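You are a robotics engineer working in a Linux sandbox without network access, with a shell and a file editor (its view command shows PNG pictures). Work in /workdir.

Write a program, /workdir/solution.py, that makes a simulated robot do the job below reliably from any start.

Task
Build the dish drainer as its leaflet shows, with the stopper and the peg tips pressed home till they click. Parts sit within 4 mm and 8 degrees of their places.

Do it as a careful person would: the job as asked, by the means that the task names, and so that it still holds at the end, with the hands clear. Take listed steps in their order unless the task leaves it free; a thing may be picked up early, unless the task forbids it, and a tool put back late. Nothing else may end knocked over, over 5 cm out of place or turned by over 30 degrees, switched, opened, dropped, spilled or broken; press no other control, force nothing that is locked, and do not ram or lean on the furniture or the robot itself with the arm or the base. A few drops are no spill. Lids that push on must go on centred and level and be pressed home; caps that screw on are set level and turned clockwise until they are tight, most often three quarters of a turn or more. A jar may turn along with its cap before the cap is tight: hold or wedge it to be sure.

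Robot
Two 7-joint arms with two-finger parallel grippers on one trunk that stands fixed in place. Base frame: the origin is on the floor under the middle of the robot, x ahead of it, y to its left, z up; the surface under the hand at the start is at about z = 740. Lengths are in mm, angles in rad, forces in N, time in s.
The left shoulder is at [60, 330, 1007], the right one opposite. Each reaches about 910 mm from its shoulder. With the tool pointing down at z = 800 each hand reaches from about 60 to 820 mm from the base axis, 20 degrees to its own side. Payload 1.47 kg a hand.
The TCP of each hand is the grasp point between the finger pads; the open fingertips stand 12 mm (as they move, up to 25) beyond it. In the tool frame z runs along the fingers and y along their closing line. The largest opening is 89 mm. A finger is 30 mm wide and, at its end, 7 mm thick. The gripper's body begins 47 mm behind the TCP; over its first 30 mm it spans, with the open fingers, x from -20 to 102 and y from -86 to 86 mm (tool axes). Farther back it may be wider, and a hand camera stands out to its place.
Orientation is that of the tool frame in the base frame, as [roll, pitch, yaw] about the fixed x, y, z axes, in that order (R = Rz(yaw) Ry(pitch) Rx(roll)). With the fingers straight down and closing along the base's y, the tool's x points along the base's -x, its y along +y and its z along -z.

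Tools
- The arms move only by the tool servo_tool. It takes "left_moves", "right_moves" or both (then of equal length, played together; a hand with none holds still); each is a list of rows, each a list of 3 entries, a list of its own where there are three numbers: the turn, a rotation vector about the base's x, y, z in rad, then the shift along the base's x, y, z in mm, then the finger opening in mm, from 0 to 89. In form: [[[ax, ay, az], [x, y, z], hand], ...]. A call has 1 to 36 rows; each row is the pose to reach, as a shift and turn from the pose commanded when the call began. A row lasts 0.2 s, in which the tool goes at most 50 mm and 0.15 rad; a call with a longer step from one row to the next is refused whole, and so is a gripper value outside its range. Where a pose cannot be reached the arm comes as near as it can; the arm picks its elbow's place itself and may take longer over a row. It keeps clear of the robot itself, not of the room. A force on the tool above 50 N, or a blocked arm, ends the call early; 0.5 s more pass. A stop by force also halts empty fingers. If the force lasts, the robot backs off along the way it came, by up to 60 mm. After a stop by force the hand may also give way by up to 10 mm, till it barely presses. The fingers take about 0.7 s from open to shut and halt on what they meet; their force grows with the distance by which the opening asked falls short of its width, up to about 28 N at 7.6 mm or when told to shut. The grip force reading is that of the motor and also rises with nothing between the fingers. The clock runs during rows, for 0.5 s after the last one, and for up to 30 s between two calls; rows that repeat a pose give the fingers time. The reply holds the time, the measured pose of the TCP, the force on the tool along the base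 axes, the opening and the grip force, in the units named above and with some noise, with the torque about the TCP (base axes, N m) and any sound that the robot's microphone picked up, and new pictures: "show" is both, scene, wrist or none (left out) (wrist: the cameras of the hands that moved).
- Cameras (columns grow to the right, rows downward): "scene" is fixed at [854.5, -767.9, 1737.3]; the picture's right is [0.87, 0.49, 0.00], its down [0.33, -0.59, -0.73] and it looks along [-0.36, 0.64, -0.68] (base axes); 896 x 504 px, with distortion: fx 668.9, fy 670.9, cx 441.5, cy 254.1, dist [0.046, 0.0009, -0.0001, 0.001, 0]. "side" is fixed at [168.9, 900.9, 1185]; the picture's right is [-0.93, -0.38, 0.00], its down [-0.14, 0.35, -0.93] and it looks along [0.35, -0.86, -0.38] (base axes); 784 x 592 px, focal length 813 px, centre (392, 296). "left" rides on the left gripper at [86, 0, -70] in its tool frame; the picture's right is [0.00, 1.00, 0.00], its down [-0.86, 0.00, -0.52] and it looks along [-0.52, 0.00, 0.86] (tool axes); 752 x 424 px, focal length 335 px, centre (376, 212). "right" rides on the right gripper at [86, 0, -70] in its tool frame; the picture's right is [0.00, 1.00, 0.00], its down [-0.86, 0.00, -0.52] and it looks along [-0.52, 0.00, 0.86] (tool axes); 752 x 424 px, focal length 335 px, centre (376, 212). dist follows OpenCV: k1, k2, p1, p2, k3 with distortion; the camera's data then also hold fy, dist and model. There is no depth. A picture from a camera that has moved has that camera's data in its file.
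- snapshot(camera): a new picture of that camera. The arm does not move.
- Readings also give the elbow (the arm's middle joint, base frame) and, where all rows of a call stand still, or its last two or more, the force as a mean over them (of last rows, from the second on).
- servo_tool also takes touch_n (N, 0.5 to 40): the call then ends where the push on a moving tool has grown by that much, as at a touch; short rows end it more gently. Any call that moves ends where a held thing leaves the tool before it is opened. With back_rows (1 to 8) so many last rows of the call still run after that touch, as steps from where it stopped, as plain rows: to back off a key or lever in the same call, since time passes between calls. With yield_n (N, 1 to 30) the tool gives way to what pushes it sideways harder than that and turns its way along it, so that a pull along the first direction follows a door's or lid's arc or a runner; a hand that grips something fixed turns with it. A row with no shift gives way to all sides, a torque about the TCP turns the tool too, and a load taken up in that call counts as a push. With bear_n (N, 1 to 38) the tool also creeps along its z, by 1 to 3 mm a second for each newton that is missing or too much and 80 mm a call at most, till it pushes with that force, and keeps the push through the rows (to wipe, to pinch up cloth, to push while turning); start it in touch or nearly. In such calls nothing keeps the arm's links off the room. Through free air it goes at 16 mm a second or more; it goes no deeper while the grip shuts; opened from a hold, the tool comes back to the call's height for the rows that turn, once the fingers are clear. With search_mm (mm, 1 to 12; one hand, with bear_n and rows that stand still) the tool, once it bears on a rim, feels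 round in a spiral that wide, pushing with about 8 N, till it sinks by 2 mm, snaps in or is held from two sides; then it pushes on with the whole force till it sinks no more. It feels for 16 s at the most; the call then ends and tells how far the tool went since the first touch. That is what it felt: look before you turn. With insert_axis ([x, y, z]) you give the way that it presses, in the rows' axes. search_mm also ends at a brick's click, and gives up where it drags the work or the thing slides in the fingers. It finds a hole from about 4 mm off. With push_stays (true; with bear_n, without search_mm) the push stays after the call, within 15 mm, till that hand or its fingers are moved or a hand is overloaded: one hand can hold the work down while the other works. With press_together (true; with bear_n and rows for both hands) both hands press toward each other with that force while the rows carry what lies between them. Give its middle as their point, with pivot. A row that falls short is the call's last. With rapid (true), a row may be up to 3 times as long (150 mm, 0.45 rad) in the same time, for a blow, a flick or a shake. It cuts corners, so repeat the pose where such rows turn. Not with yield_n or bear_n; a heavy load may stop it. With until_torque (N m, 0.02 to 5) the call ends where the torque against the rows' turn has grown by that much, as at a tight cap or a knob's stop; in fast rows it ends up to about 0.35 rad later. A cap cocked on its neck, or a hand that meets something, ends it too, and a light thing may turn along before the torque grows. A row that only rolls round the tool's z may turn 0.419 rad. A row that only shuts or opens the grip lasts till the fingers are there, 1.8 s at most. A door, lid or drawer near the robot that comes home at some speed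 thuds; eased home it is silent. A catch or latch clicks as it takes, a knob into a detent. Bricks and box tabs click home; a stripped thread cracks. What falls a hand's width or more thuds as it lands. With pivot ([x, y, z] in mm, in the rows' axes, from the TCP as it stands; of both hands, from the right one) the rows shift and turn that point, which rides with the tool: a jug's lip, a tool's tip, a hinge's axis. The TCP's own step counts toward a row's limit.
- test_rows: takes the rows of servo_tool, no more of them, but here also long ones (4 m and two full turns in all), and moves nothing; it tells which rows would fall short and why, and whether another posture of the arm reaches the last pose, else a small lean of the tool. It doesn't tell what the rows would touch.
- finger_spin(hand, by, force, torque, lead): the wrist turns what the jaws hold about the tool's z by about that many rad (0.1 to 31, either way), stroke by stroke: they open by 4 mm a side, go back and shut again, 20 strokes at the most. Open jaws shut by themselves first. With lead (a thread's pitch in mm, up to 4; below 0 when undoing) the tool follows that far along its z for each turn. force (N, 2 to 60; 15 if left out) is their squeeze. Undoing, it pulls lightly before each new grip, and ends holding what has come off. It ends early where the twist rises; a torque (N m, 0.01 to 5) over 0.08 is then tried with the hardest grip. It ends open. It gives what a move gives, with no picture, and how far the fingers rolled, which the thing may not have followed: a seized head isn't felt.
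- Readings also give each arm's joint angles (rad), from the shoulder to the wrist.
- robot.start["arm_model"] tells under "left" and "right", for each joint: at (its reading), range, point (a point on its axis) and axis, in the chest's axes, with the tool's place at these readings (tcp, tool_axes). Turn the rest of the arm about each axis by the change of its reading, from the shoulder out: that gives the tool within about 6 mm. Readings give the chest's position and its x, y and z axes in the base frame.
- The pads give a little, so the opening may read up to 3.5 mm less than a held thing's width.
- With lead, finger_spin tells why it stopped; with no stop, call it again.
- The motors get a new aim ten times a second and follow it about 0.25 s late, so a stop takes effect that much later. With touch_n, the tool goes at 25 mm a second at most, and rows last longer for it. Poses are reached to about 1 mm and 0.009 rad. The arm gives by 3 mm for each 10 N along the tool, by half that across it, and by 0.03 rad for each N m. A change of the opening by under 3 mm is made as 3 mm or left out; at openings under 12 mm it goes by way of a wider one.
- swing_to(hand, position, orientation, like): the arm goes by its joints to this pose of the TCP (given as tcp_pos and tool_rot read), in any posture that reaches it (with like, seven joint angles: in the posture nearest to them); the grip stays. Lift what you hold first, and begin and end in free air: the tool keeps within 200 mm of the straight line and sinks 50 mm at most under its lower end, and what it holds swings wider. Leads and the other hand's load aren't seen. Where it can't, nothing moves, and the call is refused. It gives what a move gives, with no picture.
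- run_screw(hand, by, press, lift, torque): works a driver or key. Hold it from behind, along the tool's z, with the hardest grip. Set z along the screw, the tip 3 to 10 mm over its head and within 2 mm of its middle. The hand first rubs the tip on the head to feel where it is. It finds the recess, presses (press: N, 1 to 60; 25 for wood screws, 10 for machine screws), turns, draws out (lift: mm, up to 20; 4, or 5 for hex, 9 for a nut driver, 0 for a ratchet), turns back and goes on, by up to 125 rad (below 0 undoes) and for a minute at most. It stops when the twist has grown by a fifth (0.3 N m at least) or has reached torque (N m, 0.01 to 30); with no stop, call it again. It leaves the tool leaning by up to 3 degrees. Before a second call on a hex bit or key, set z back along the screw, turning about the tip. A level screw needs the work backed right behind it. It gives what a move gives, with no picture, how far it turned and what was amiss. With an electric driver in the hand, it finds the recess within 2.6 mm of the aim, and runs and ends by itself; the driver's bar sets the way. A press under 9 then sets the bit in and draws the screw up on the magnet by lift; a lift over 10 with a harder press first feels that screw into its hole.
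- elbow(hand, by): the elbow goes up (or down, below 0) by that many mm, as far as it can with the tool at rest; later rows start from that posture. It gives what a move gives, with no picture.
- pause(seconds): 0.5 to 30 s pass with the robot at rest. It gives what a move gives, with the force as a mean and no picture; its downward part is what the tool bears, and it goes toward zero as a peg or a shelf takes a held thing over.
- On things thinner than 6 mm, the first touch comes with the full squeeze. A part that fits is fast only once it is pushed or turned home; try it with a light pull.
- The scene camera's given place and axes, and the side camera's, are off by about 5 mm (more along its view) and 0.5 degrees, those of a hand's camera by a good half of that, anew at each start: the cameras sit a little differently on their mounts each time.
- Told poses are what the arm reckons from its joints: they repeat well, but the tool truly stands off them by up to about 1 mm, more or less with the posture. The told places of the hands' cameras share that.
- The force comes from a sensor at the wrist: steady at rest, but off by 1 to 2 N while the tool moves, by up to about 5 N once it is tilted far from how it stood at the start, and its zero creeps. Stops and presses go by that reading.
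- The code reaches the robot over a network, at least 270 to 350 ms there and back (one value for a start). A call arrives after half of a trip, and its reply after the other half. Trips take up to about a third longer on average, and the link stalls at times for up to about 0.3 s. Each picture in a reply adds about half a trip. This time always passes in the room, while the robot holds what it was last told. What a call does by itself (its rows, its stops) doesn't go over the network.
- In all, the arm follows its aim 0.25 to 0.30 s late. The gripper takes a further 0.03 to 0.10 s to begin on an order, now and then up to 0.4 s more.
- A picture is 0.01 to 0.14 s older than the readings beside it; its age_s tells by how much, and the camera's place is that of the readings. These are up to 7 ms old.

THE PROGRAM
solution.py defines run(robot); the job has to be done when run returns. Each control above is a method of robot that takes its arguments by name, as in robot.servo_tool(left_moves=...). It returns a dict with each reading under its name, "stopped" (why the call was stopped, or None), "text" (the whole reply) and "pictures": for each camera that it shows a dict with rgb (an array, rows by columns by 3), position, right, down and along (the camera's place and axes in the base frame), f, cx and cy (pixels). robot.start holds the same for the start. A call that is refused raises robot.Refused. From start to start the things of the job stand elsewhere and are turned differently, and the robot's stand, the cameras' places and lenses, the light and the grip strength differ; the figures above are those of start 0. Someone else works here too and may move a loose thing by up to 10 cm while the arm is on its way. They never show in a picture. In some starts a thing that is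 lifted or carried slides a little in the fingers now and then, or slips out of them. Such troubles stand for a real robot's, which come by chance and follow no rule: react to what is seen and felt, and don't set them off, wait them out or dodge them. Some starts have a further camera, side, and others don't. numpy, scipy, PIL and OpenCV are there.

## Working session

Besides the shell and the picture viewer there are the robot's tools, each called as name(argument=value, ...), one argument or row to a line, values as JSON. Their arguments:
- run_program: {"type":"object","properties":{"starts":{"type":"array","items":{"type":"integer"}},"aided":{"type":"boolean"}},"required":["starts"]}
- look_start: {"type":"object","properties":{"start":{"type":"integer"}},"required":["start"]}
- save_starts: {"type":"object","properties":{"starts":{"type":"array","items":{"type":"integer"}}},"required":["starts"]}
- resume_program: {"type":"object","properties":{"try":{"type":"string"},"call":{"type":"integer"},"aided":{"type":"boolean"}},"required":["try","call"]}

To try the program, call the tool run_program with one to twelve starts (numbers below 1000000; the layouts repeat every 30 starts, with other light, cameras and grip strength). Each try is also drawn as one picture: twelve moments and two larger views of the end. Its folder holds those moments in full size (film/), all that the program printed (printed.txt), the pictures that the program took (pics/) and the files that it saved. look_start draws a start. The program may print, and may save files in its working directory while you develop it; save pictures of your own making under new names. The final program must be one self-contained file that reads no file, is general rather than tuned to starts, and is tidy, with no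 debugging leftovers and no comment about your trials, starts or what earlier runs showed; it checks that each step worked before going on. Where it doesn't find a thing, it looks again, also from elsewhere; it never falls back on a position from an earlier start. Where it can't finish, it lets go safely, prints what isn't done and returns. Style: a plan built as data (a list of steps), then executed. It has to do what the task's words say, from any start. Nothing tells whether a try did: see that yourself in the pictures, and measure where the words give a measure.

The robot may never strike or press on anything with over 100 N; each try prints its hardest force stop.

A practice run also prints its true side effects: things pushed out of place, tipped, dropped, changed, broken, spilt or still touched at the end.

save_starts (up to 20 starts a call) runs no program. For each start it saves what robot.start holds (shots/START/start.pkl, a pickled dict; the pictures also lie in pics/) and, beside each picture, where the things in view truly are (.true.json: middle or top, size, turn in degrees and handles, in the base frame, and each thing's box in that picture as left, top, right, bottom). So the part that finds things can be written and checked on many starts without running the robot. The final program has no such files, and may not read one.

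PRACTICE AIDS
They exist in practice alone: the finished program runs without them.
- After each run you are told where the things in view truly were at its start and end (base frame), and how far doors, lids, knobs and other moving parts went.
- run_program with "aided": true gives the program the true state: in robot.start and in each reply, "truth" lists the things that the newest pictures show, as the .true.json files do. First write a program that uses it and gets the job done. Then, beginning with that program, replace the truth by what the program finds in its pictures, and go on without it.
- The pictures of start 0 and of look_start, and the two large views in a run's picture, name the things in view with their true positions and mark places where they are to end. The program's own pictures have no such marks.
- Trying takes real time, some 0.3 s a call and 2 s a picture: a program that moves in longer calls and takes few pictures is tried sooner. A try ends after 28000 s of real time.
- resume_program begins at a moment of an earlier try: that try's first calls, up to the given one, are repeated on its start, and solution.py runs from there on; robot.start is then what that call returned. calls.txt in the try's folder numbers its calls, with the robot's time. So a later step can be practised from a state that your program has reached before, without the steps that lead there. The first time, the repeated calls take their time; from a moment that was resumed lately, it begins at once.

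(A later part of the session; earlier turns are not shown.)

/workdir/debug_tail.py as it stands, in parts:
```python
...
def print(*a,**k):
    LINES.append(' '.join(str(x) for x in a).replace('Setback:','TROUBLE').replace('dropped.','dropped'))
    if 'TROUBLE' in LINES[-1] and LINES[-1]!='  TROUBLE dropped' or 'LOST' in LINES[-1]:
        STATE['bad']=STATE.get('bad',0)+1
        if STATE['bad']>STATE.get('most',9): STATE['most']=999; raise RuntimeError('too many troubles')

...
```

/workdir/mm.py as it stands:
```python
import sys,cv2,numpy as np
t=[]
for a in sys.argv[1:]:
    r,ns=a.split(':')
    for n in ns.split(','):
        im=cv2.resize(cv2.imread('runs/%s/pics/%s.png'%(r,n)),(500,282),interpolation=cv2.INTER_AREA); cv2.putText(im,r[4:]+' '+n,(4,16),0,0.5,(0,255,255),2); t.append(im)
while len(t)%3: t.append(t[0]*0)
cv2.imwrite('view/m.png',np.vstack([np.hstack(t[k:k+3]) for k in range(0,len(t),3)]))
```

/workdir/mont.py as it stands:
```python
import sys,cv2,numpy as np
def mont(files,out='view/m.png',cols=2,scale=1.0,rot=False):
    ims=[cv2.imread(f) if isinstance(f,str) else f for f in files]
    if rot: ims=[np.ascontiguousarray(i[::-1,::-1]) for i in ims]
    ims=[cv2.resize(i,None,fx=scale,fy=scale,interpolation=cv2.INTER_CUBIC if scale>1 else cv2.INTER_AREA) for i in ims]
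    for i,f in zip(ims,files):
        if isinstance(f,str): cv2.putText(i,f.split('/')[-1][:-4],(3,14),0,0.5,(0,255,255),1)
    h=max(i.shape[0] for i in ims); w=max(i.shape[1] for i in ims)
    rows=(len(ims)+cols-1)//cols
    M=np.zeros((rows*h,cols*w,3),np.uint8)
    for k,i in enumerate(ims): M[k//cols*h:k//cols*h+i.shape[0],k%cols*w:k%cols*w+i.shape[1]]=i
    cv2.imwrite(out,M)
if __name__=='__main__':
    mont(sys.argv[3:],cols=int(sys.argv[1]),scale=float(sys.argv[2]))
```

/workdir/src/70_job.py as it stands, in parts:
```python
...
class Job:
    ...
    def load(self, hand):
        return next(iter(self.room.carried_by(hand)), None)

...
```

run_program(
  starts=[95,96,97,98,99,100],
)

```text
start 95: the program ran to its end; ended at 1122 s after 574 calls; force stops 0; side effects: none; picture: runs/053_start95/film.png
truly, at the start (base frame, mm): bamboo rail middle [477.0, 269.0, 750.0], turned -101.0 degrees; bamboo rail middle [514.0, -111.0, 750.0], turned -90.0 degrees; plate hoop middle [595.0, 337.0, 794.0], turned -3.0 degrees; plate hoop middle [631.0, 335.0, 794.0], turned -3.0 degrees; plate hoop middle [667.0, 333.0, 794.0], turned -3.0 degrees; plate hoop middle [703.0, 331.0, 794.0], turned -3.0 degrees; plate hoop middle [739.0, 329.0, 794.0], turned -3.0 degrees; plate hoop middle [775.0, 326.0, 794.0], turned -3.0 degrees; glass peg middle [630.0, -282.0, 801.0], turned 85.0 degrees; glass peg middle [585.0, -279.0, 801.0], turned 85.0 degrees; glass peg middle [541.0, -275.0, 801.0], turned 85.0 degrees; cream cutlery holder middle [694.0, -192.0, 790.0], turned -93.0 degrees; divider middle [674.0, -286.0, 800.0], turned -95.0 degrees; divider middle [719.0, -290.0, 800.0], turned -95.0 degrees; peg tip middle [822.0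, -224.0, 750.0], turned -57.0 degrees; peg tip middle [437.0, 88.0, 750.0], turned 7.0 degrees
truly, at the end (base frame, mm): bamboo rail middle [702.0, 132.0, 755.0], turned 90.0 degrees; bamboo rail middle [602.0, 132.0, 755.0], turned -90.0 degrees; plate hoop middle [651.0, 204.0, 795.0], turned -90.0 degrees; plate hoop middle [651.0, 176.0, 795.0], turned -90.0 degrees; plate hoop middle [651.0, 146.0, 795.0], turned -90.0 degrees; plate hoop middle [651.0, 117.0, 795.0], turned -90.0 degrees; plate hoop middle [652.0, 88.0, 795.0], turned 90.0 degrees; plate hoop middle [651.0, 59.0, 795.0], turned -90.0 degrees; glass peg middle [580.0, -10.0, 802.0], turned 107.0 degrees; glass peg middle [652.0, -10.0, 802.0], turned 131.0 degrees; glass peg middle [724.0, -10.0, 802.0], turned 122.0 degrees; cream cutlery holder middle [695.0, -75.0, 795.0], turned -90.0 degrees; divider middle [712.0, -75.0, 805.0], turned -90.0 degrees; divider middle [676.0, -76.0, 805.0], turned -90.0 degrees; peg tip middle [580.0, -10.0, 858.0], turned -68.0 degrees; peg tip middle [652.0, -10.0, 858.0], turned 31.0 degrees
stopper in the drain
rail 1 on its pins
rail 2 on its pins
hoop 1 in the rails
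hoop 2 in the rails
hoop 3 in the rails
hoop 4 in the rails
hoop 5 in the rails
hoop 6 in the rails
cutlery holder in its seat
divider 1 in the holder
divider 2 in the holder
peg 1 in its socket
peg 2 in its socket
peg 3 in its socket
tip 1 on its peg
tip 2 on its peg
tip 3 on its peg
The dish drainer is built.

start 96: the program ran to its end; ended at 1154 s after 568 calls; force stops 0; side effects: none; picture: runs/053_start96/film.png
truly, at the start (base frame, mm): bamboo rail middle [411.0, 364.0, 750.0], turned -121.0 degrees; bamboo rail middle [434.0, 38.0, 750.0], turned -85.0 degrees; plate hoop middle [514.0, 401.0, 794.0], turned 0.0 degrees; plate hoop middle [550.0, 401.0, 794.0], turned 0.0 degrees; plate hoop middle [586.0, 401.0, 794.0], turned 0.0 degrees; plate hoop middle [622.0, 401.0, 794.0], turned 0.0 degrees; plate hoop middle [658.0, 401.0, 794.0], turned 0.0 degrees; plate hoop middle [694.0, 401.0, 794.0], turned 0.0 degrees; glass peg middle [537.0, -174.0, 801.0], turned 113.0 degrees; glass peg middle [496.0, -191.0, 801.0], turned 113.0 degrees; glass peg middle [454.0, -209.0, 801.0], turned 113.0 degrees; cream cutlery holder middle [873.0, -119.0, 790.0], turned 36.0 degrees; divider middle [577.0, -157.0, 800.0], turned -67.0 degrees; divider middle [619.0, -139.0, 800.0], turned -67.0 degrees; peg tip middle [392.0, -230.0, 750.0], turned -32.0 degrees; peg tip middle [679.0, -143.0, 750.0], turned -90.0 degrees
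truly, at the end (base frame, mm): bamboo rail middle [652.0, 182.0, 755.0], turned 90.0 degrees; bamboo rail middle [552.0, 182.0, 755.0], turned -90.0 degrees; plate hoop middle [602.0, 255.0, 795.0], turned -90.0 degrees; plate hoop middle [602.0, 226.0, 795.0], turned -90.0 degrees; plate hoop middle [602.0, 196.0, 795.0], turned -89.0 degrees; plate hoop middle [603.0, 168.0, 795.0], turned -90.0 degrees; plate hoop middle [602.0, 139.0, 795.0], turned -90.0 degrees; plate hoop middle [602.0, 110.0, 795.0], turned -90.0 degrees; glass peg middle [530.0, 40.0, 802.0], turned 138.0 degrees; glass peg middle [602.0, 40.0, 802.0], turned 151.0 degrees; glass peg middle [674.0, 40.0, 802.0], turned 122.0 degrees; cream cutlery holder middle [645.0, -25.0, 795.0], turned 90.0 degrees; divider middle [663.0, -26.0, 805.0], turned -90.0 degrees; divider middle [628.0, -26.0, 805.0], turned 90.0 degrees; peg tip middle [674.0, 40.0, 858.0], turned 31.0 degrees; peg tip middle [602.0, 40.0, 858.0], turned -104.0 degrees
stopper in the drain
rail 1 on its pins
rail 2 on its pins
hoop 1 in the rails
hoop 2 in the rails
hoop 3 in the rails
hoop 4 in the rails
hoop 5 in the rails
hoop 6 in the rails
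cutlery holder in its seat
divider 1 in the holder
divider 2 in the holder
peg 1 in its socket
peg 2 in its socket
peg 3 in its socket
tip 1 on its peg
tip 2 on its peg
tip 3 on its peg
The dish drainer is built.

start 97: the program ran to its end; ended at 3744 s after 1788 calls; force stops 0; side effects: none; picture: runs/053_start97/film.png
truly, at the start (base frame, mm): bamboo rail middle [255.0, 272.0, 750.0], turned -82.0 degrees; bamboo rail middle [298.0, 39.0, 750.0], turned -82.0 degrees; plate hoop middle [347.0, 400.0, 794.0], turned -1.0 degrees; plate hoop middle [383.0, 399.0, 794.0], turned -1.0 degrees; plate hoop middle [419.0, 398.0, 794.0], turned -1.0 degrees; plate hoop middle [455.0, 397.0, 794.0], turned -1.0 degrees; plate hoop middle [491.0, 397.0, 794.0], turned -1.0 degrees; plate hoop middle [527.0, 396.0, 794.0], turned -1.0 degrees; glass peg middle [452.0, -225.0, 801.0], turned 90.0 degrees; glass peg middle [407.0, -225.0, 801.0], turned 90.0 degrees; glass peg middle [362.0, -225.0, 801.0], turned 90.0 degrees; cream cutlery holder middle [477.0, -127.0, 790.0], turned 69.0 degrees; divider middle [496.0, -225.0, 800.0], turned -90.0 degrees; divider middle [541.0, -225.0, 800.0], turned -90.0 degrees; peg tip middle [234.0, -70.0, 750.0], turned -70.0 degrees; peg tip middle [354.0, -290.0, 750.0], turned -131.0 degrees
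truly, at the end (base frame, mm): bamboo rail middle [513.0, 181.0, 755.0], turned -91.0 degrees; bamboo rail middle [365.0, 120.0, 755.0], turned -91.0 degrees; plate hoop middle [347.0, 400.0, 794.0], turned -1.0 degrees; plate hoop middle [383.0, 399.0, 794.0], turned -1.0 degrees; plate hoop middle [419.0, 398.0, 794.0], turned -1.0 degrees; plate hoop middle [455.0, 397.0, 794.0], turned -1.0 degrees; plate hoop middle [491.0, 397.0, 794.0], turned -1.0 degrees; plate hoop middle [527.0, 396.0, 794.0], turned -1.0 degrees; glass peg middle [388.0, 41.0, 802.0], turned 118.0 degrees; glass peg middle [460.0, 40.0, 802.0], turned 153.0 degrees; glass peg middle [532.0, 39.0, 802.0], turned 136.0 degrees; cream cutlery holder middle [501.0, -26.0, 795.0], turned 89.0 degrees; divider middle [520.0, -27.0, 805.0], turned -91.0 degrees; divider middle [484.0, -25.0, 805.0], turned -91.0 degrees; peg tip middle [532.0, 39.0, 858.0], turned -6.0 degrees; peg tip middle [460.0, 40.0, 858.0], turned -39.0 degrees
stopper in the drain
rail 1 on its pins
rail 2 on its pins
  Setback: the move was stopped in row 6 (left hand): the held thing left the tool; the commanded pose is now the measured one.
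rail 2 on its pins
  Setback: the fingers met something.
rail 2 on its pins
  Setback: the fingers met something.
rail 2 on its pins
  Setback: the fingers met something.
rail 2 on its pins
  Setback: the fingers met something.
rail 2 on its pins
  Setback: the fingers met something.
rail 2 on its pins
  Setback: the fingers met something.
rail 2 on its pins
  Setback: the fingers met something.
rail 2 on its pins
  Setback: the fingers met something.
rail 2 on its pins
  Setback: the fingers did not close on the rail.
cutlery holder in its seat
divider 1 in the holder
divider 2 in the holder
peg 1 in its socket
peg 2 in its socket
peg 3 in its socket
tip 1 on its peg
tip 2 on its peg
tip 3 on its peg
rail 2 on its pins
  Setback: the fingers did not close on the rail.
rail 2 on its pins
  Setback: the fingers did not close on the rail.
rail 2 on its pins
  Setback: the fingers did not close on the rail.
rail 2 on its pins
  Setback: the fingers did not close on the rail.
rail 2 on its pins
  Setback: the fingers did not close on the rail.
rail 2 on its pins
  Setback: the fingers did not close on the rail.
rail 2 on its pins
  Setback: the fingers did not close on the rail.
rail 2 on its pins
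  Setback: the fingers did not close on the rail.
rail 2 on its pins
  Setback: the fingers did not close on the rail.
rail 2 on its pins
  Setback: the fingers did not close on the rail.
Not done: rail 2 on its pins; hoop 1 in the rails; hoop 2 in the rails; hoop 3 in the rails; hoop 4 in the rails; hoop 5 in the rails; hoop 6 in the rails.

start 98: the program ran to its end; ended at 1296 s after 671 calls; force stops 0; side effects: none; picture: runs/053_start98/film.png
truly, at the start (base frame, mm): bamboo rail middle [363.0, 242.0, 750.0], turned 58.0 degrees; bamboo rail middle [410.0, 5.0, 750.0], turned -87.0 degrees; plate hoop middle [502.0, 333.0, 794.0], turned -1.0 degrees; plate hoop middle [538.0, 333.0, 794.0], turned -1.0 degrees; plate hoop middle [574.0, 332.0, 794.0], turned -1.0 degrees; plate hoop middle [610.0, 332.0, 794.0], turned -1.0 degrees; plate hoop middle [646.0, 331.0, 794.0], turned -1.0 degrees; plate hoop middle [682.0, 331.0, 794.0], turned -1.0 degrees; glass peg middle [570.0, -311.0, 801.0], turned 89.0 degrees; glass peg middle [525.0, -310.0, 801.0], turned 89.0 degrees; glass peg middle [480.0, -309.0, 801.0], turned 89.0 degrees; cream cutlery holder middle [552.0, -213.0, 790.0], turned -78.0 degrees; divider middle [614.0, -312.0, 800.0], turned -91.0 degrees; divider middle [659.0, -313.0, 800.0], turned -91.0 degrees; peg tip middle [390.0, -130.0, 750.0], turned 64.0 degrees; peg tip middle [435.0, -143.0, 750.0], turned 19.0 degrees
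truly, at the end (base frame, mm): bamboo rail middle [603.0, 132.0, 755.0], turned -90.0 degrees; bamboo rail middle [503.0, 132.0, 755.0], turned -90.0 degrees; plate hoop middle [552.0, 205.0, 795.0], turned -90.0 degrees; plate hoop middle [552.0, 175.0, 795.0], turned -90.0 degrees; plate hoop middle [553.0, 147.0, 795.0], turned -90.0 degrees; plate hoop middle [553.0, 118.0, 795.0], turned -90.0 degrees; plate hoop middle [552.0, 88.0, 795.0], turned -90.0 degrees; plate hoop middle [553.0, 59.0, 795.0], turned -90.0 degrees; glass peg middle [480.0, -10.0, 802.0], turned 118.0 degrees; glass peg middle [552.0, -10.0, 802.0], turned 154.0 degrees; glass peg middle [624.0, -10.0, 802.0], turned 154.0 degrees; cream cutlery holder middle [594.0, -76.0, 795.0], turned -90.0 degrees; divider middle [612.0, -77.0, 805.0], turned -89.0 degrees; divider middle [576.0, -77.0, 805.0], turned -89.0 degrees; peg tip middle [624.0, -10.0, 858.0], turned 53.0 degrees; peg tip middle [552.0, -10.0, 858.0], turned -36.0 degrees
stopper in the drain
rail 1 on its pins
rail 2 on its pins
hoop 1 in the rails
hoop 2 in the rails
hoop 3 in the rails
hoop 4 in the rails
hoop 5 in the rails
hoop 6 in the rails
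cutlery holder in its seat
divider 1 in the holder
divider 2 in the holder
peg 1 in its socket
peg 2 in its socket
peg 3 in its socket
tip 1 on its peg
tip 2 on its peg
tip 3 on its peg
The dish drainer is built.

start 99: the program ran to its end; ended at 1296 s after 653 calls; force stops 0; side effects: none; picture: runs/053_start99/film.png
truly, at the start (base frame, mm): bamboo rail middle [333.0, 166.0, 750.0], turned 90.0 degrees; bamboo rail middle [265.0, 9.0, 750.0], turned -85.0 degrees; plate hoop middle [437.0, 303.0, 794.0], turned 4.0 degrees; plate hoop middle [473.0, 305.0, 794.0], turned 4.0 degrees; plate hoop middle [509.0, 308.0, 794.0], turned 4.0 degrees; plate hoop middle [545.0, 310.0, 794.0], turned 4.0 degrees; plate hoop middle [581.0, 312.0, 794.0], turned 4.0 degrees; plate hoop middle [617.0, 314.0, 794.0], turned 4.0 degrees; glass peg middle [476.0, -322.0, 801.0], turned 92.0 degrees; glass peg middle [431.0, -324.0, 801.0], turned 92.0 degrees; glass peg middle [386.0, -326.0, 801.0], turned 92.0 degrees; cream cutlery holder middle [590.0, -232.0, 790.0], turned 93.0 degrees; divider middle [520.0, -321.0, 800.0], turned -88.0 degrees; divider middle [565.0, -319.0, 800.0], turned -88.0 degrees; peg tip middle [345.0, -209.0, 750.0], turned -21.0 degrees; peg tip middle [346.0, -110.0, 750.0], turned 165.0 degrees
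truly, at the end (base frame, mm): bamboo rail middle [452.0, 82.0, 755.0], turned 90.0 degrees; bamboo rail middle [552.0, 82.0, 755.0], turned -90.0 degrees; plate hoop middle [502.0, 155.0, 795.0], turned 90.0 degrees; plate hoop middle [501.0, 126.0, 795.0], turned 90.0 degrees; plate hoop middle [501.0, 97.0, 795.0], turned 90.0 degrees; plate hoop middle [501.0, 67.0, 795.0], turned 90.0 degrees; plate hoop middle [502.0, 9.0, 795.0], turned -90.0 degrees; plate hoop middle [501.0, 39.0, 795.0], turned 90.0 degrees; glass peg middle [430.0, -60.0, 802.0], turned 119.0 degrees; glass peg middle [502.0, -60.0, 802.0], turned 150.0 degrees; glass peg middle [574.0, -60.0, 802.0], turned 147.0 degrees; cream cutlery holder middle [545.0, -126.0, 795.0], turned 90.0 degrees; divider middle [564.0, -127.0, 805.0], turned 90.0 degrees; divider middle [528.0, -127.0, 805.0], turned 90.0 degrees; peg tip middle [574.0, -60.0, 858.0], turned -56.0 degrees; peg tip middle [502.0, -60.0, 858.0], turned 106.0 degrees
stopper in the drain
rail 1 on its pins
rail 2 on its pins
hoop 1 in the rails
hoop 2 in the rails
hoop 3 in the rails
hoop 4 in the rails
hoop 5 in the rails
  Setback: the move was stopped in row 7 (left hand): the held thing left the tool; the commanded pose is now the measured one.
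hoop 5 in the rails
hoop 6 in the rails
cutlery holder in its seat
divider 1 in the holder
divider 2 in the holder
peg 1 in its socket
peg 2 in its socket
peg 3 in its socket
tip 1 on its peg
tip 2 on its peg
tip 3 on its peg
The dish drainer is built.

start 100: the program ran to its end; ended at 1029 s after 536 calls; force stops 0; side effects: none; picture: runs/053_start100/film.png
truly, at the start (base frame, mm): bamboo rail middle [355.0, 254.0, 750.0], turned -100.0 degrees; bamboo rail middle [372.0, -62.0, 750.0], turned -94.0 degrees; plate hoop middle [501.0, 322.0, 794.0], turned 7.0 degrees; plate hoop middle [537.0, 326.0, 794.0], turned 7.0 degrees; plate hoop middle [572.0, 331.0, 794.0], turned 7.0 degrees; plate hoop middle [608.0, 335.0, 794.0], turned 7.0 degrees; plate hoop middle [644.0, 340.0, 794.0], turned 7.0 degrees; plate hoop middle [680.0, 344.0, 794.0], turned 7.0 degrees; glass peg middle [531.0, -269.0, 801.0], turned 90.0 degrees; glass peg middle [486.0, -269.0, 801.0], turned 90.0 degrees; glass peg middle [441.0, -269.0, 801.0], turned 90.0 degrees; cream cutlery holder middle [627.0, -183.0, 790.0], turned -92.0 degrees; divider middle [575.0, -269.0, 800.0], turned -90.0 degrees; divider middle [620.0, -269.0, 800.0], turned -90.0 degrees; peg tip middle [331.0, 77.0, 750.0], turned 77.0 degrees; peg tip middle [410.0, -203.0, 750.0], turned -91.0 degrees
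truly, at the end (base frame, mm): bamboo rail middle [602.0, 132.0, 755.0], turned -90.0 degrees; bamboo rail middle [502.0, 132.0, 755.0], turned -90.0 degrees; plate hoop middle [551.0, 204.0, 795.0], turned 90.0 degrees; plate hoop middle [551.0, 175.0, 795.0], turned 90.0 degrees; plate hoop middle [551.0, 147.0, 795.0], turned 90.0 degrees; plate hoop middle [552.0, 117.0, 795.0], turned 90.0 degrees; plate hoop middle [552.0, 88.0, 795.0], turned 90.0 degrees; plate hoop middle [552.0, 59.0, 795.0], turned 90.0 degrees; glass peg middle [480.0, -10.0, 802.0], turned 106.0 degrees; glass peg middle [552.0, -10.0, 802.0], turned 133.0 degrees; glass peg middle [624.0, -9.0, 802.0], turned 137.0 degrees; cream cutlery holder middle [595.0, -75.0, 795.0], turned -90.0 degrees; divider middle [613.0, -76.0, 805.0], turned -90.0 degrees; divider middle [577.0, -76.0, 805.0], turned -90.0 degrees; peg tip middle [552.0, -10.0, 858.0], turned 120.0 degrees; peg tip middle [480.0, -10.0, 858.0], turned -44.0 degrees
stopper in the drain
rail 1 on its pins
rail 2 on its pins
hoop 1 in the rails
hoop 2 in the rails
hoop 3 in the rails
hoop 4 in the rails
hoop 5 in the rails
hoop 6 in the rails
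cutlery holder in its seat
divider 1 in the holder
divider 2 in the holder
peg 1 in its socket
peg 2 in its socket
peg 3 in its socket
tip 1 on its peg
tip 2 on its peg
tip 3 on its peg
The dish drainer is built.
```

```bash
cd /workdir && python3 - <<'EOF'
import json,glob
d='runs/053_start97'
p=sorted(glob.glob(d+'/pics/*.json'), key=lambda f:int(f.split('/')[-1].split('_')[0]))
print(len(p))
for f in p:
    j=json.load(open(f))
    if j['position'][2]<940 and 150<int(f.split('/')[-1].split('_')[0])<1050 or (j['position'][2]<940 and int(f.split('/')[-1].split('_')[0])>1250): print(f.split('/')[-1][:-5],[round(x) for x in j['position']],np.round(j['along'],2) if 0 else '',end='; ')
EOF
cat src/65_choice.py
```

```text
358
154_right [242, 358, 840] ; 163_right [502, 268, 884] ; 165_right [501, 270, 862] ; 171_right [502, 269, 879] ; 180_left [310, -46, 899] ; 183_left [311, -45, 839] ; 259_left [357, 32, 904] ; 329_right [362, 204, 905] ; 402_left [362, 205, 903] ; 546_left [358, 32, 904] ; 683_right [363, 204, 905] ; 754_left [362, 205, 904] ; 827_right [361, 152, 883] ; 900_right [558, -157, 902] ; 909_right [584, -27, 920] ; 922_right [495, -138, 928] ; 943_right [542, -138, 928] ; 968_right [460, -198, 892] ; 977_right [580, 127, 920] ; 991_right [490, -202, 910] ; 1000_right [479, 123, 936] ; 1015_right [536, -201, 910] ; 1024_right [446, 100, 938] ; 1037_left [276, -144, 897] ; 1040_left [278, -144, 838] ; 1285_left [362, 205, 904] ; 1288_left [362, 205, 844] ; 1357_left [360, 3, 904] ; 1360_left [361, 3, 844] ; 1426_left [363, 253, 882] ; 1429_left [363, 253, 822] ; 1496_right [364, 254, 883] ; 1499_right [364, 254, 823] ; 1573_left [363, 86, 881] ; 1639_right [366, 253, 883] ; 1642_right [365, 254, 823] ; 1712_left [367, 254, 882] ; 1715_left [367, 254, 822] ;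 1783_left [362, 3, 904] ; 1786_left [363, 4, 844] ; # ---------------------------------------------------------------- which hand takes a part, and how

@dataclass
class Handling:
    """How a hand takes a part: pick and place are its like poses at either end.

    place is None if the part is to be passed on; meeting is the other hand's pose if it comes from there.
    A part that lies badly is only set down again, at the pose rest, or only pushed along by the shift way.
    """
    cost: float
    hand: Hand
    grasp: Grasp
    pick: np.ndarray
    place: np.ndarray = None
    meeting: np.ndarray = None
    rest: np.ndarray = None
    way: np.ndarray = None


def by_cost(option):
    return option.cost


class Planner:
    """Chooses the grasps that bring a part to its goal."""
    LIMIT = 40.0

    def __init__(self, room, hands, thing, goal, entry):
        self.room, self.hands, self.thing, self.kind = room, hands, thing, thing.kind
        self.goal, self.entry, self.cloud = level(goal), entry, room.cloud(thing)

    def best_turn(self, hand, grasp, T, turns, lift, limit):
        """The cheapest of a part's like poses for this grasp, and its cost."""
        best = limit, None
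        jaws = Box.between((-PAD_HALF, -grasp.opening / 2, -20),
                           (PAD_HALF, grasp.opening / 2, fingertip(grasp.width) - 3))
        options = [(self.room.strain(hand, T @ half @ grasp.tool, lift), half) for half in turns]
        for cost, half in sorted(options, key=lambda option: option[0]):
            if cost >= best[0]:
                break
            tools = [raised(T @ half @ grasp.tool, up) for up in (0, lift / 2, lift)]
            tools += [] if grasp.usual else [T @ half @ grasp.backed(by) for by in (20, 40, 60)]
            gap = min(hand.clearance(tool, grasp.opening, self.cloud, () if grasp.usual else [jaws]) for tool in tools)
            cost += 12 / min(gap, 12) - 1 if gap > 1 else 11 + (1 - gap) * (8 if self.kind.small else 1)
            if gap > (-2.5 if grasp.usual else 0.3) and cost < best[0]:
                best = cost, half
        return best

    def placing(self, hand, grasp, limit):
        """The cost of putting the part down with this grasp, and its turn there."""
        more = 0
        if not grasp.usual:
            tilt = tilt_of(grasp.tool)
            more = 2 * slant(tilt) + 10 * abs(grasp.tool[2, 1])
            if not -46 < tilt < 76:
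                return limit, None
        lift = max(self.entry + 25, self.kind.lift(grasp))
        cost, place = self.best_turn(hand, grasp, self.goal, self.kind.turns(), lift, limit - more)
        return more + cost, place

    def first(self):
        """The best way to take the part from where it is."""
        usual = self.thing.stands() and self.usual_pick()
        if usual and (usual.cost < 15 or not self.kind.small):
            return usual
        options = [usual, self.odd_pick(), self.standing_up(), self.pushing()]
        return min(filter(None, options), key=by_cost, default=None)

    def usual_pick(self):
        best, limit = None, self.LIMIT
        for grasp, hand in product(sorted(self.kind.grasps, key=by_cost), self.hands):
            cost, pick = self.best_turn(hand, grasp, level(self.thing.T), self.kind.turns(), self.kind.lift(grasp),
                                        limit - grasp.cost)
            more, place = (0, None) if pick is None else self.placing(hand, grasp, limit - grasp.cost - cost)
            if place is not None:
                limit = grasp.cost + cost + more
                best = Handling(limit, hand, grasp, pick, place)
        return best

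    def picks(self, grasps):
        """The ways to take the part as it lies with one of these grasps, the cheapest first."""
        picks = []
        for grasp, hand in product(grasps, self.hands):
            cost, pick = self.best_turn(hand, grasp, self.thing.T, [pose()], self.kind.lift(grasp), self.LIMIT)
            if pick is not None:
                picks.append(Handling(grasp.cost + cost, hand, grasp, pick))
        return sorted(picks, key=by_cost)

    @cached_property
    def odd_picks(self):
        return self.picks(self.kind.odd_grasps(self.thing.T))

    def odd_pick(self):
        best, limit, passings = None, 2 * self.LIMIT, 0
        for option in self.odd_picks:
            more, place = self.placing(option.hand, option.grasp, limit - option.cost)
            if place is not None:
                limit = option.cost + more
                best = replace(option, cost=limit, place=place)
            if not self.kind.small and option.cost + 3 < limit and passings < 20:
                passings += 1
                for onward in self.passes(option.hand, option.grasp, limit - option.cost)[:1]:
                    limit = option.cost + onward.cost
                    best = replace(option, cost=limit)
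        return best

    def standing_up(self):
        """The best way to set a small part down on a free berth, as upright as the wrist allows."""
        kind, options = self.kind, []
        picks = self.odd_picks or self.picks(kind.rough_grasps(self.thing.T)) if kind.small else []
        for option, tilt in product(picks, range(-45, 61, 15)):
            tool, grasp = turn(y=-tilt * DEG) @ FINGERS_DOWN, option.grasp
            T = tool @ inverse(grasp.tool)
            floor = min(kind.bottom(T), lowest(finger_boxes(grasp.width), tool),
                        lowest(body_boxes(grasp.opening), tool) - 6)
            toppling = (8 if grasp.rough else lean_of(T) / DEG / 5) + (kind.bottom(T) - floor) / 2
            cost = option.cost + 10 + slant(tilt) / 3 + toppling
            options.append(replace(option, cost=cost, rest=shift(*-T[:2, 3], -floor) @ T))
        for option in sorted(options, key=by_cost):
            rests = [upright(*berth, option.hand.facing(berth) + spin * DEG) @ option.rest
                     for berth in self.room.berths for spin in (0, 45, -45)]
            rests = [rest for rest in rests if np.linalg.norm(self.cloud - rest[:3, 3], axis=1).min() > 35]
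            cost, rest = self.best_turn(option.hand, option.grasp, pose(), rests, 40, 8)
            if rest is not None:
                return replace(option, cost=option.cost + cost, rest=rest)
        return None

    def slides(self):
        """For each way in which the part is free to slide: the room gained for the fingers, the heading and how far."""
        T, kind, middle = self.thing.T, self.kind, self.thing.middle()
        own, berths = apply(T, kind.skin[::1 + len(kind.skin) // 200]), np.array(self.room.berths)
        boxes = [Box(box.T, np.maximum(box.half, 3)) for box in self.room.boxes(self.thing)
                 if box.distance(own).min() < 130 and box.skin(999)[:, 2].max() > kind.bottom(T) + 3]
        fingers = [apply(T @ grasp.tool, oblong(PAD_HALF, grasp.opening / 2 + 5, fingertip(grasp.width) - 3))
                   for grasp in kind.odd_grasps(T, tilts=[0], depths=[0], spares=[13])] or [own]

        def gaps(points):
            return np.min([np.full(points.shape[:-1], 20.0)] + [box.distance(points) for box in boxes], axis=0)

        def room(way):
            return gaps(fingers + way).min(axis=1).max() + gaps(own + way).mean() / 4

        axis, clear, found = max(T[:3, :3].T, key=lambda axis: norm(axis[:2])), own[gaps(own) > -0.5], []
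        for heading in math.atan2(axis[1], axis[0]) + np.arange(16) * math.pi / 8:
            ahead, options = turn(z=heading)[:3, 0], []
            for far in range(5, 101, 5):
                outward = middle[0] + far * ahead[0] < min(middle[0] - 5, berths[:, 0].min())
                if outward or (gaps(clear + far * ahead) < -1.5).any():
                    break
                inward = far * ahead @ unit(berths.mean(axis=0) - middle)
                options.append((room(far * ahead) - room(0 * ahead) + inward / 80 - far / 40, heading, far))
            found += sorted(options[2:])[-1:]
        return sorted(found, reverse=True)

    def pushing(self):
        """The best way to push a part that lies too close to others into the open, with the fingers nearly shut."""
        thing, kind, opening = self.thing, self.kind, 6
        own = apply(thing.T, kind.skin)
        heights = np.arange(kind.bottom(thing.T) + 0.5, own[:, 2].max() - 2, 4)
        for gain, heading, far in [] if thing.host or (thing.stands() and kind.height > 30) else self.slides():
            frame = upright(*thing.middle()[:2], 0, heading)
            behind = min(x for x, y, _ in apply(inverse(frame), own) if abs(y) < 16) - 19
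            way, options = (far + 4) * frame[:3, 0], []
            for height, quarter, hand in product(heights, range(4), self.hands):
                tool = frame @ upright(behind, 0, height + fingertip(opening), quarter * math.pi / 2) @ FINGERS_DOWN
                cost = max(self.room.strain(hand, shift(*share * way) @ tool, 40) for share in (0, 1))
                grasp = Grasp(inverse(thing.T) @ tool, opening, opening, 0, usual=False)
                options.append(Handling(cost + (height - heights[0]) / 4, hand, grasp, pose(), way=way))
            for option in sorted((option for option in options if option.cost < self.LIMIT), key=by_cost):
                tool, hand = thing.T @ option.grasp.tool, option.hand
                tools = (raised(shift(*share * way) @ tool, up) for share, up in product(np.linspace(0, 1, 5), (0, 40)))
                if (hand.clearance(tool, opening, own) > 1
                        and all(hand.clearance(T, opening, self.cloud) > 0.3 for T in tools)):
                    detour = 60 if gain < 4 else 45 if kind.small else 20
                    return replace(option, cost=option.cost + detour + 10 * thing.pushes)
        return None

    @cached_property
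    def takings(self):
        """The grasps with which a hand may take the part over: to put it down, or to pass it back."""
        kind, options = self.kind, []
        likes = kind.turns()[::1 if kind.folds else 3]
        likes += [like @ kind.flip for like in likes if kind.reversible]
        for hand, grasp in product(self.hands, kind.grasps):
            cost, place = self.placing(hand, grasp, self.LIMIT)
            options += [Handling(grasp.cost + cost, hand, grasp, like, place) for like in likes if place is not None]
        for hand, side in product(self.hands, (1, -1)):
            lying = shift(z=2 * TABLE_Z) @ turn(x=side * math.pi / 2)
            options += [Handling(grasp.cost + 8, hand, grasp, pose())
                        for grasp in kind.odd_grasps(lying, (0, 30, -30), [6], [13])]
        return sorted(options, key=by_cost)

    def passes(self, giver, hold, limit, last=False):
        """Ways for the other hand to take over from this grasp, the cheapest first."""
        found = []
        body = np.vstack([box.skin(12) for box in finger_boxes(hold.opening) + body_boxes(hold.opening)])
        for option in self.takings:
            if option.hand is giver or option.cost >= limit or (last and option.place is None):
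                continue
            boxes = finger_boxes(option.grasp.opening) + body_boxes(option.grasp.opening)
            points = apply(inverse(option.pick @ option.grasp.tool) @ hold.tool, body)
            gap = min(box.distance(points).min() for box in boxes)
            if gap < 10:
                continue
            cost, meeting = self.meeting(giver, hold.tool, option.pick @ option.grasp.tool)
            cost += option.cost + 60 / min(gap, 40)
            if option.place is None and cost < limit:
                backs = self.passes(option.hand, option.grasp, limit - cost, last=True)
                cost += backs[0].cost if backs else math.inf
            if cost < limit:
                found.append(replace(option, cost=cost, meeting=meeting))
                limit = min(limit, cost + 2)
        return sorted(found, key=by_cost)

    def lowered(self, handling, held):
        """The giver's pose for a meeting, as near over the table as there is room for."""
        taker, grasp = handling.hand, handling.grasp
        for drop in (150, 120, 90, 60, 30):
            giving = raised(handling.meeting, -drop)
            tools = [(taker.other, giving)]
            tools += [(taker, giving @ held @ handling.pick @ grasp.backed(by)) for by in (0, 60)]
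            load = [box.moved(held) for box in self.kind.solids]
            if (lowest(load, giving) > TABLE_Z + 50 and taker.other.clearance(giving, 0, self.cloud, load) > 25
                    and all(self.room.strain(hand, tool, 0) < 6 and hand.clearance(tool, 60, self.cloud) > 25
                            and lowest(body_boxes(60), tool) > TABLE_Z + 60 for hand, tool in tools)):
                return giving
        return handling.meeting

    def meeting(self, giver, giving, taking):
        """The easiest pose before the chest for a giving hand, and its cost; the grasps are in the part's frame."""
        angle, normal = math.acos(np.clip(giving[:3, 2] @ taking[:3, 2], -1, 1)), np.cross(giving[:3, 2], taking[:3, 2])
        normal = unit(normal + 1e-4 * giving[:3, 1])
        axes = np.c_[normal, np.cross(giving[:3, 2], normal), giving[:3, 2]]
        between = pose((giving[:3, 3] + taking[:3, 3]) / 2, axes)
        facing = turn(z=(1 - giver.side) * math.pi / 2) @ FINGERS_DOWN
        best = math.inf, None
        for yaw, forward, share in product((0, -30, 30), (0, 25, 50), (1 / 2, 1 / 3, 2 / 3)):
            part = (upright(giver.shoulder[0] + 380, 0, giver.shoulder[2], yaw * DEG) @ turn(y=-forward * DEG)
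                    @ facing @ turn(x=-share * angle) @ inverse(between))
            tools = (giver, part @ giving), (giver.other, part @ taking)
            cost = sum(self.room.strain(hand, tool, 0) + 3 * tool[2, 1] ** 4 + max(0, -tool[2, 0])
                       for hand, tool in tools)
            if cost < best[0]:
                best = cost, part @ giving
        return best
```

View /workdir/runs/053_start97/film.png

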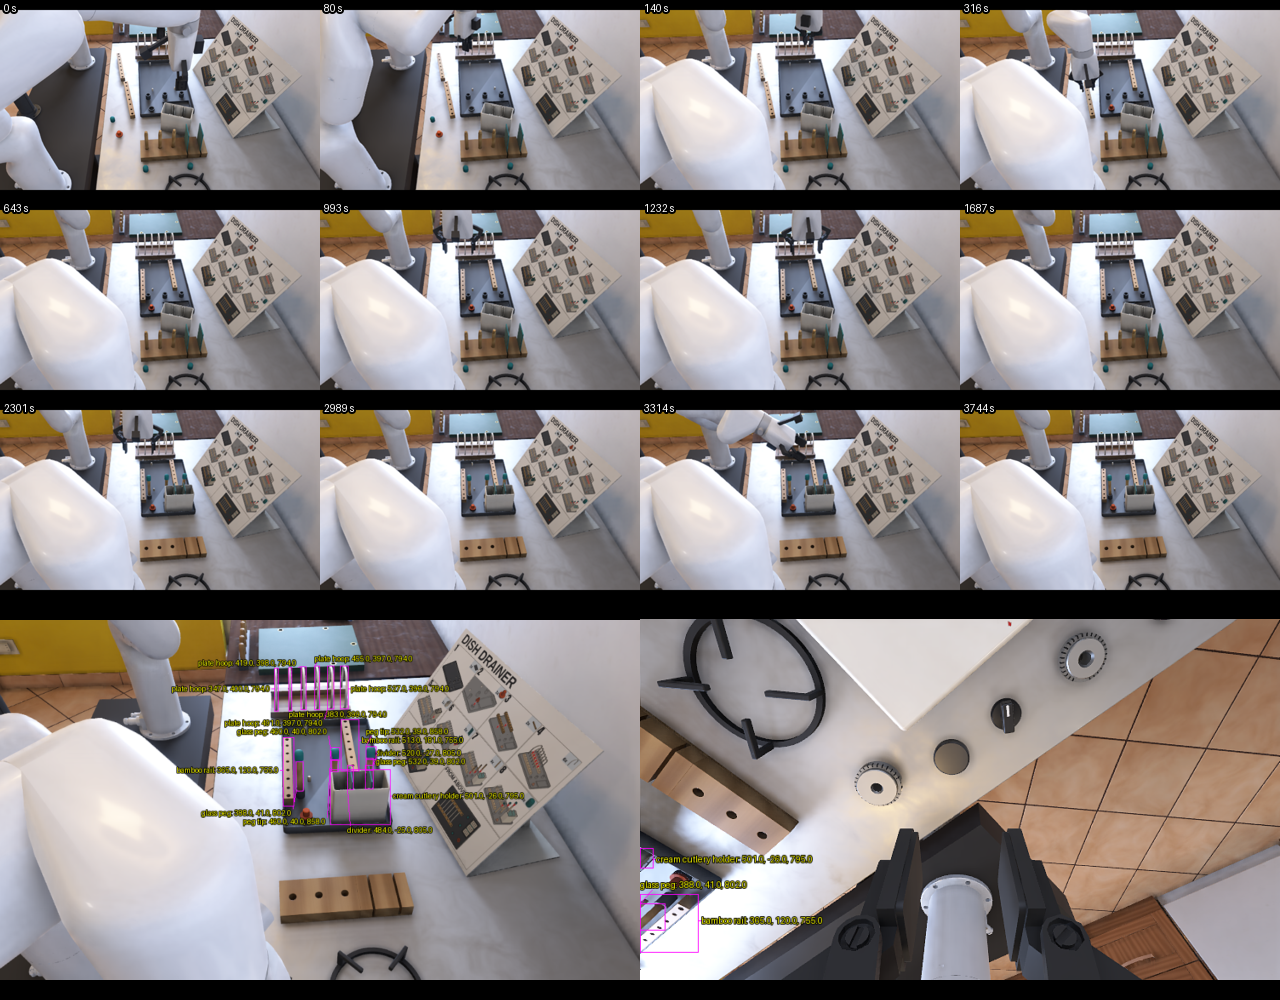

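```bash
cd /workdir && python3 mm.py 053_start97:259_left,329_right,754_left,827_right,1288_left,1429_left; sed -n 240,250p runs/053_start97/calls.txt | tr '\n' ';'; sed -n 1,60p debug_tail.py
```

```text
240 525.8 s snapshot;241 528.4 s servo_tool;242 533.4 s servo_tool;243 535.0 s swing_to;244 535.3 s test_rows;245 540.4 s servo_tool;246 541.8 s servo_tool;247 542.1 s snapshot;248 542.6 s test_rows;249 546.9 s servo_tool;250 548.1 s servo_tool;

# ---- debugging tail
import pickle, time, traceback, sys
np.set_printoptions(suppress=True, precision=2, linewidth=200)
def xyy(T): return np.r_[T[:3,3],np.degrees(yaw_of(T)),np.degrees(lean_of(T))].round(1)
LOG=[]; STATE={}
import builtins
LINES=[]
def print(*a,**k):
    LINES.append(' '.join(str(x) for x in a).replace('Setback:','TROUBLE').replace('dropped.','dropped'))
    if 'TROUBLE' in LINES[-1] and LINES[-1]!='  TROUBLE dropped' or 'LOST' in LINES[-1]:
        STATE['bad']=STATE.get('bad',0)+1
        if STATE['bad']>STATE.get('most',9): STATE['most']=999; raise RuntimeError('too many troubles')

class Logged:
    def __init__(self, robot): self.r=robot; self.start=robot.start; self.Refused=robot.Refused; self.n=0; self.resumed()
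    def resumed(self):
        if self.start.get('t')==0.0: return
        s=dict(self.r.pause(seconds=0.5)); s['pictures']={c:self.r.snapshot(camera=c)['pictures'][c] for c in('left','right')}
        s.setdefault('arm_model',self.start.get('arm_model') or {'left':{'point':[[60,330,0]]},'right':{'point':[[60,-330,0]]}}); self.start=s; STATE['start']=s
    def __getattr__(self, name):
        f=getattr(self.r,name)
        def call(**k):
            self.n+=1; STATE['n']=self.n
            try: r=f(**k)
            except self.Refused as e:
                LOG.append(('test_rows',k,{})); print('      #%d STOP REFUSED %s %s'%(self.n,name,e)); raise
            LOG.append((name,k,{a:({c:{x:y for x,y in p.items() if x!='rgb'} for c,p in b.items()} if a=='pictures' else b) for a,b in r.items()}))
            if r.get('truth'): STATE['truth']=r['truth']
            if r.get('stopped') and 'as much as was asked' not in r['stopped']: print('      #%d STOP: %s'%(self.n,r['stopped'][:160]))
            if name=='test_rows' and 'fall short' in r['text']: print('      #%d TEST %s'%(self.n,r['text'][:200]))
            for l in r['text'].split('\n'):
                if l.startswith(('sound','heard')) or 'click' in l or 'thud' in l: print('      #%d %s'%(self.n,l[:200]))
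            return r
        return call
_fit=fit
def fit(kind,T,views,sigma,frame=None,hiding=(),hands=()):
    f=_fit(kind,T,views,sigma,frame,hiding,hands)
    if len(views)<4 or hands:
        d=untwist(inverse(T)@f.T)
        who=[sys._getframe(k).f_code.co_name for k in (1,2,3)]; who='<'.join(w for w in who if w!='refresh')
        print('    #%d fit %-9s %s d=%s %s sup %.2f e %.2f n %d %s'%(STATE['n'],kind.name,xyy(f.T),d[:3].round(1),np.degrees(d[3:]).round(1),f.support,f.ends,f.count,who))
        FITS.append((STATE['n'],kind.name,T,f.T,f.support,f.count,np.array(sigma),frame,[(b.T,b.half) for b in hiding],[(v.n,v.hand.name,v.T,v.opening,v.hand.mount) for v in views],who))
    return f
FITS=[]; NOTES=[]
_vi=View.__init__
def _view_init(self,hand,picture):
    _vi(self,hand,picture); self.n=STATE['n']; self.opening=hand.opening; VIEWS.append((self.n,hand.name,hand.T,hand.opening,hand.mount))
View.__init__=_view_init
VIEWS=[]
_ji=Job.__init__
def _job_init(self,robot):
    _ji(self,robot); STATE['job']=self; STATE['mount0']=[h.mount for h in self.hands]
Job.__init__=_job_init
_sv=Job.survey
def _survey(self):
    try: _sv(self)
    finally:
        for t in self.room.things:
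```

View /workdir/view/m.png

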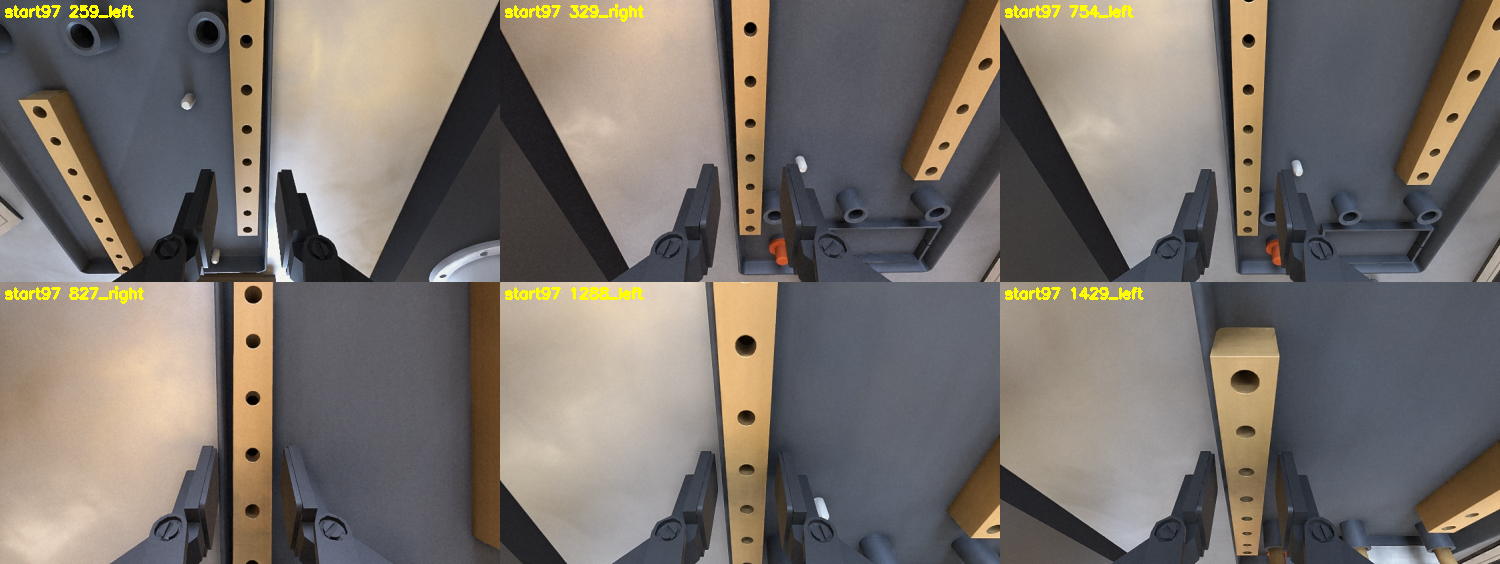

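```bash
cd /workdir && sed -n 60,140p debug_tail.py; sed -n 1,60p lib.py; cat exp9.py | head -50
```

```text
        for t in self.room.things:
            if t.host is None: print('  found',t.kind.name,xyy(t.T))
        for h,m in zip(self.hands,STATE['mount0']): print('  mount',(h.errors*np.repeat([1,1e3],[3,10])).round(1))
        STATE['things']=[(t.kind.name,t.T) for t in self.room.things]; STATE['mounts']=[h.mount for h in self.hands]; STATE['errors']=[h.errors for h in self.hands]
Job.survey=_survey
_run=run
def run(robot):
    t=time.process_time()
    try: _run(Logged(robot))
    except Exception as e: STATE['end']=repr(e); LINES.append(traceback.format_exc() if 'too many' not in repr(e) else '')
    finally:
        print('cpu',round(time.process_time()-t,1),'calls',STATE.get('n'))
        open('out.txt','w').write('\n'.join(LINES)+'\n'); builtins.print(STATE.get('end') or '',*LINES[-1:],'undone',[s.words[:9] for s in PLAN if s not in STATE['job'].placed][:4],sum('TROUBLE' in l for l in LINES),'troubles')
        pickle.dump(dict(notes=NOTES,log=LOG,fits=FITS,views=VIEWS,things=STATE.get('things'),mounts=STATE.get('mounts'),errors=STATE.get('errors'),start={k:v for k,v in STATE.get('start',robot.start).items() if k!='pictures'}),open('log.pkl','wb'))
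def already(done):
    sv=Job.survey
    def survey(self):
        sv(self)
        for step in done:
            T=self.tray.T@step.place
            self.room.things[:]=[t for t in self.room.things if not(t.kind is step.kind and norm(t.T[:2,3]-T[:2,3])<25)]
            t=Thing(step.kind,T,self.tray); self.room.things.append(t); self.placed[step]=t
    Job.survey=survey
import glob,time,pickle,sys
for f in sorted(glob.glob('/workdir/src/[0-8]*.py')): exec(compile(open(f).read(),f,'exec'))
from mont import mont
np.set_printoptions(suppress=True,precision=2,linewidth=170)
def xyy(T): return np.r_[T[:3,3],np.degrees(yaw_of(T)),np.degrees(lean_of(T))].round(1)
def draw(view,items,centre=None,scale=1,size=None,gamma=1,hiding=()):
    w,h=size or (int(752*scale),int(424*scale)); u,v=view.project(np.array(centre,float))[0] if centre is not None else (376,212)
    M=np.array([[scale,0,w/2-scale*(u-.5)],[0,scale,h/2-scale*(v-.5)]])
    im=cv2.warpAffine(np.clip(view.rgb[...,::-1],0,255).astype(np.uint8),M,(w,h),flags=cv2.INTER_CUBIC); im=(255*(im/255.)**gamma).astype(np.uint8)
    for kind,T in items:
        for looks,X,n,t in view.samples(kind,T,list(hiding)):
            for p in (view.project(X)[0]-(u,v))*scale+(w/2,h/2): cv2.circle(im,(int(p[0]*16),int(p[1]*16)),12,(0,255,0) if kind.name not in('tip','divider') else (255,0,255),-1,cv2.LINE_AA,4)
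    return im
class Rb: pass
def hands_of(R):
    rb=Rb(); rb.start=dict(R.start); rb.start['pictures']={n:dict(right=(1,0,0),down=(0,1,0),along=(0,0,1),position=(0,0,0)) for n in('left','right')}
    L,Rr=Hand(rb,'left',1),Hand(rb,'right',-1); L.other,Rr.other=Rr,L
    for k,h in enumerate((L,Rr)):
        if R.mounts: h.mount=R.mounts[k]
        if getattr(R,'errors',None): h.errors=R.errors[k]
    return L,Rr
class Run:
    def __init__(s,d):
        if not d.startswith('runs'): d=sorted(glob.glob('/workdir/runs/'+d))[-1]
        s.d=d; s.__dict__.update(pickle.load(open(d+'/log.pkl','rb')))
        s.hands=dict(zip(('left','right'),hands_of(s)))
        s.by={v[0]:v for v in s.views}
        files=sorted((f for f in glob.glob(d+'/pics/*.png') if '/000_' not in f and ('left' in f or 'right' in f)),key=lambda f:int(f.split('/')[-1].split('_')[0]))[-len(s.views):]; s.files={v[0]:f for v,f in zip(s.views,files)}
    def view(s,n):
        name=s.by[n][1]; h=s.hands[name]
        p=dict(next(l[2]['pictures'][name] for l in s.log[n-1::-1] if name in l[2].get('pictures',{}))); p['rgb']=cv2.imread(s.files[n])[...,::-1]
        r=next(l[2] for l in s.log[n-1::-1] if name+'_tcp_pos' in l[2]); h.read(r); h.other.read(r)
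        v=View(h,p); v.n=n; v.p=p; v.tool=h.T; return v
    def survey_views(s): return [s.view(v[0]) for v in s.views[:16]]
KINDS={k.name:k for k in (TRAY,STOPPER,RAIL,HOOP,HOLDER,DIVIDER,PEG,TIP,HOOP_RACK,PEG_BLOCK,LEAFLET)}
# resume with only the last tip left
STOCK[:]=[(HOOP_RACK,1),(PEG_BLOCK,1)]; RACKED[HOOP_RACK]=[]; RACKED[PEG_BLOCK]=[]; STATE['most']=4
already(PLAN[:-1])
_sv3=Job.survey
def _survey3(self):
    _sv3(self); self.room.berths=[np.array(b) for b in ((267.,9,740),(394.,-414,740),(300.,-88,740),(402.,-225,740))]
Job.survey=_survey3
_spot=Room.spot
def spot(self,kind,*a,**k):
    if kind is not TRAY: return _spot(self,kind,*a,**k)
    self.things.append(Thing(TRAY,upright(502,14.7,740,-90*DEG))); return self.things[0]
Room.spot=spot
LOOKOUTS[:]=LOOKOUTS[:2]
```

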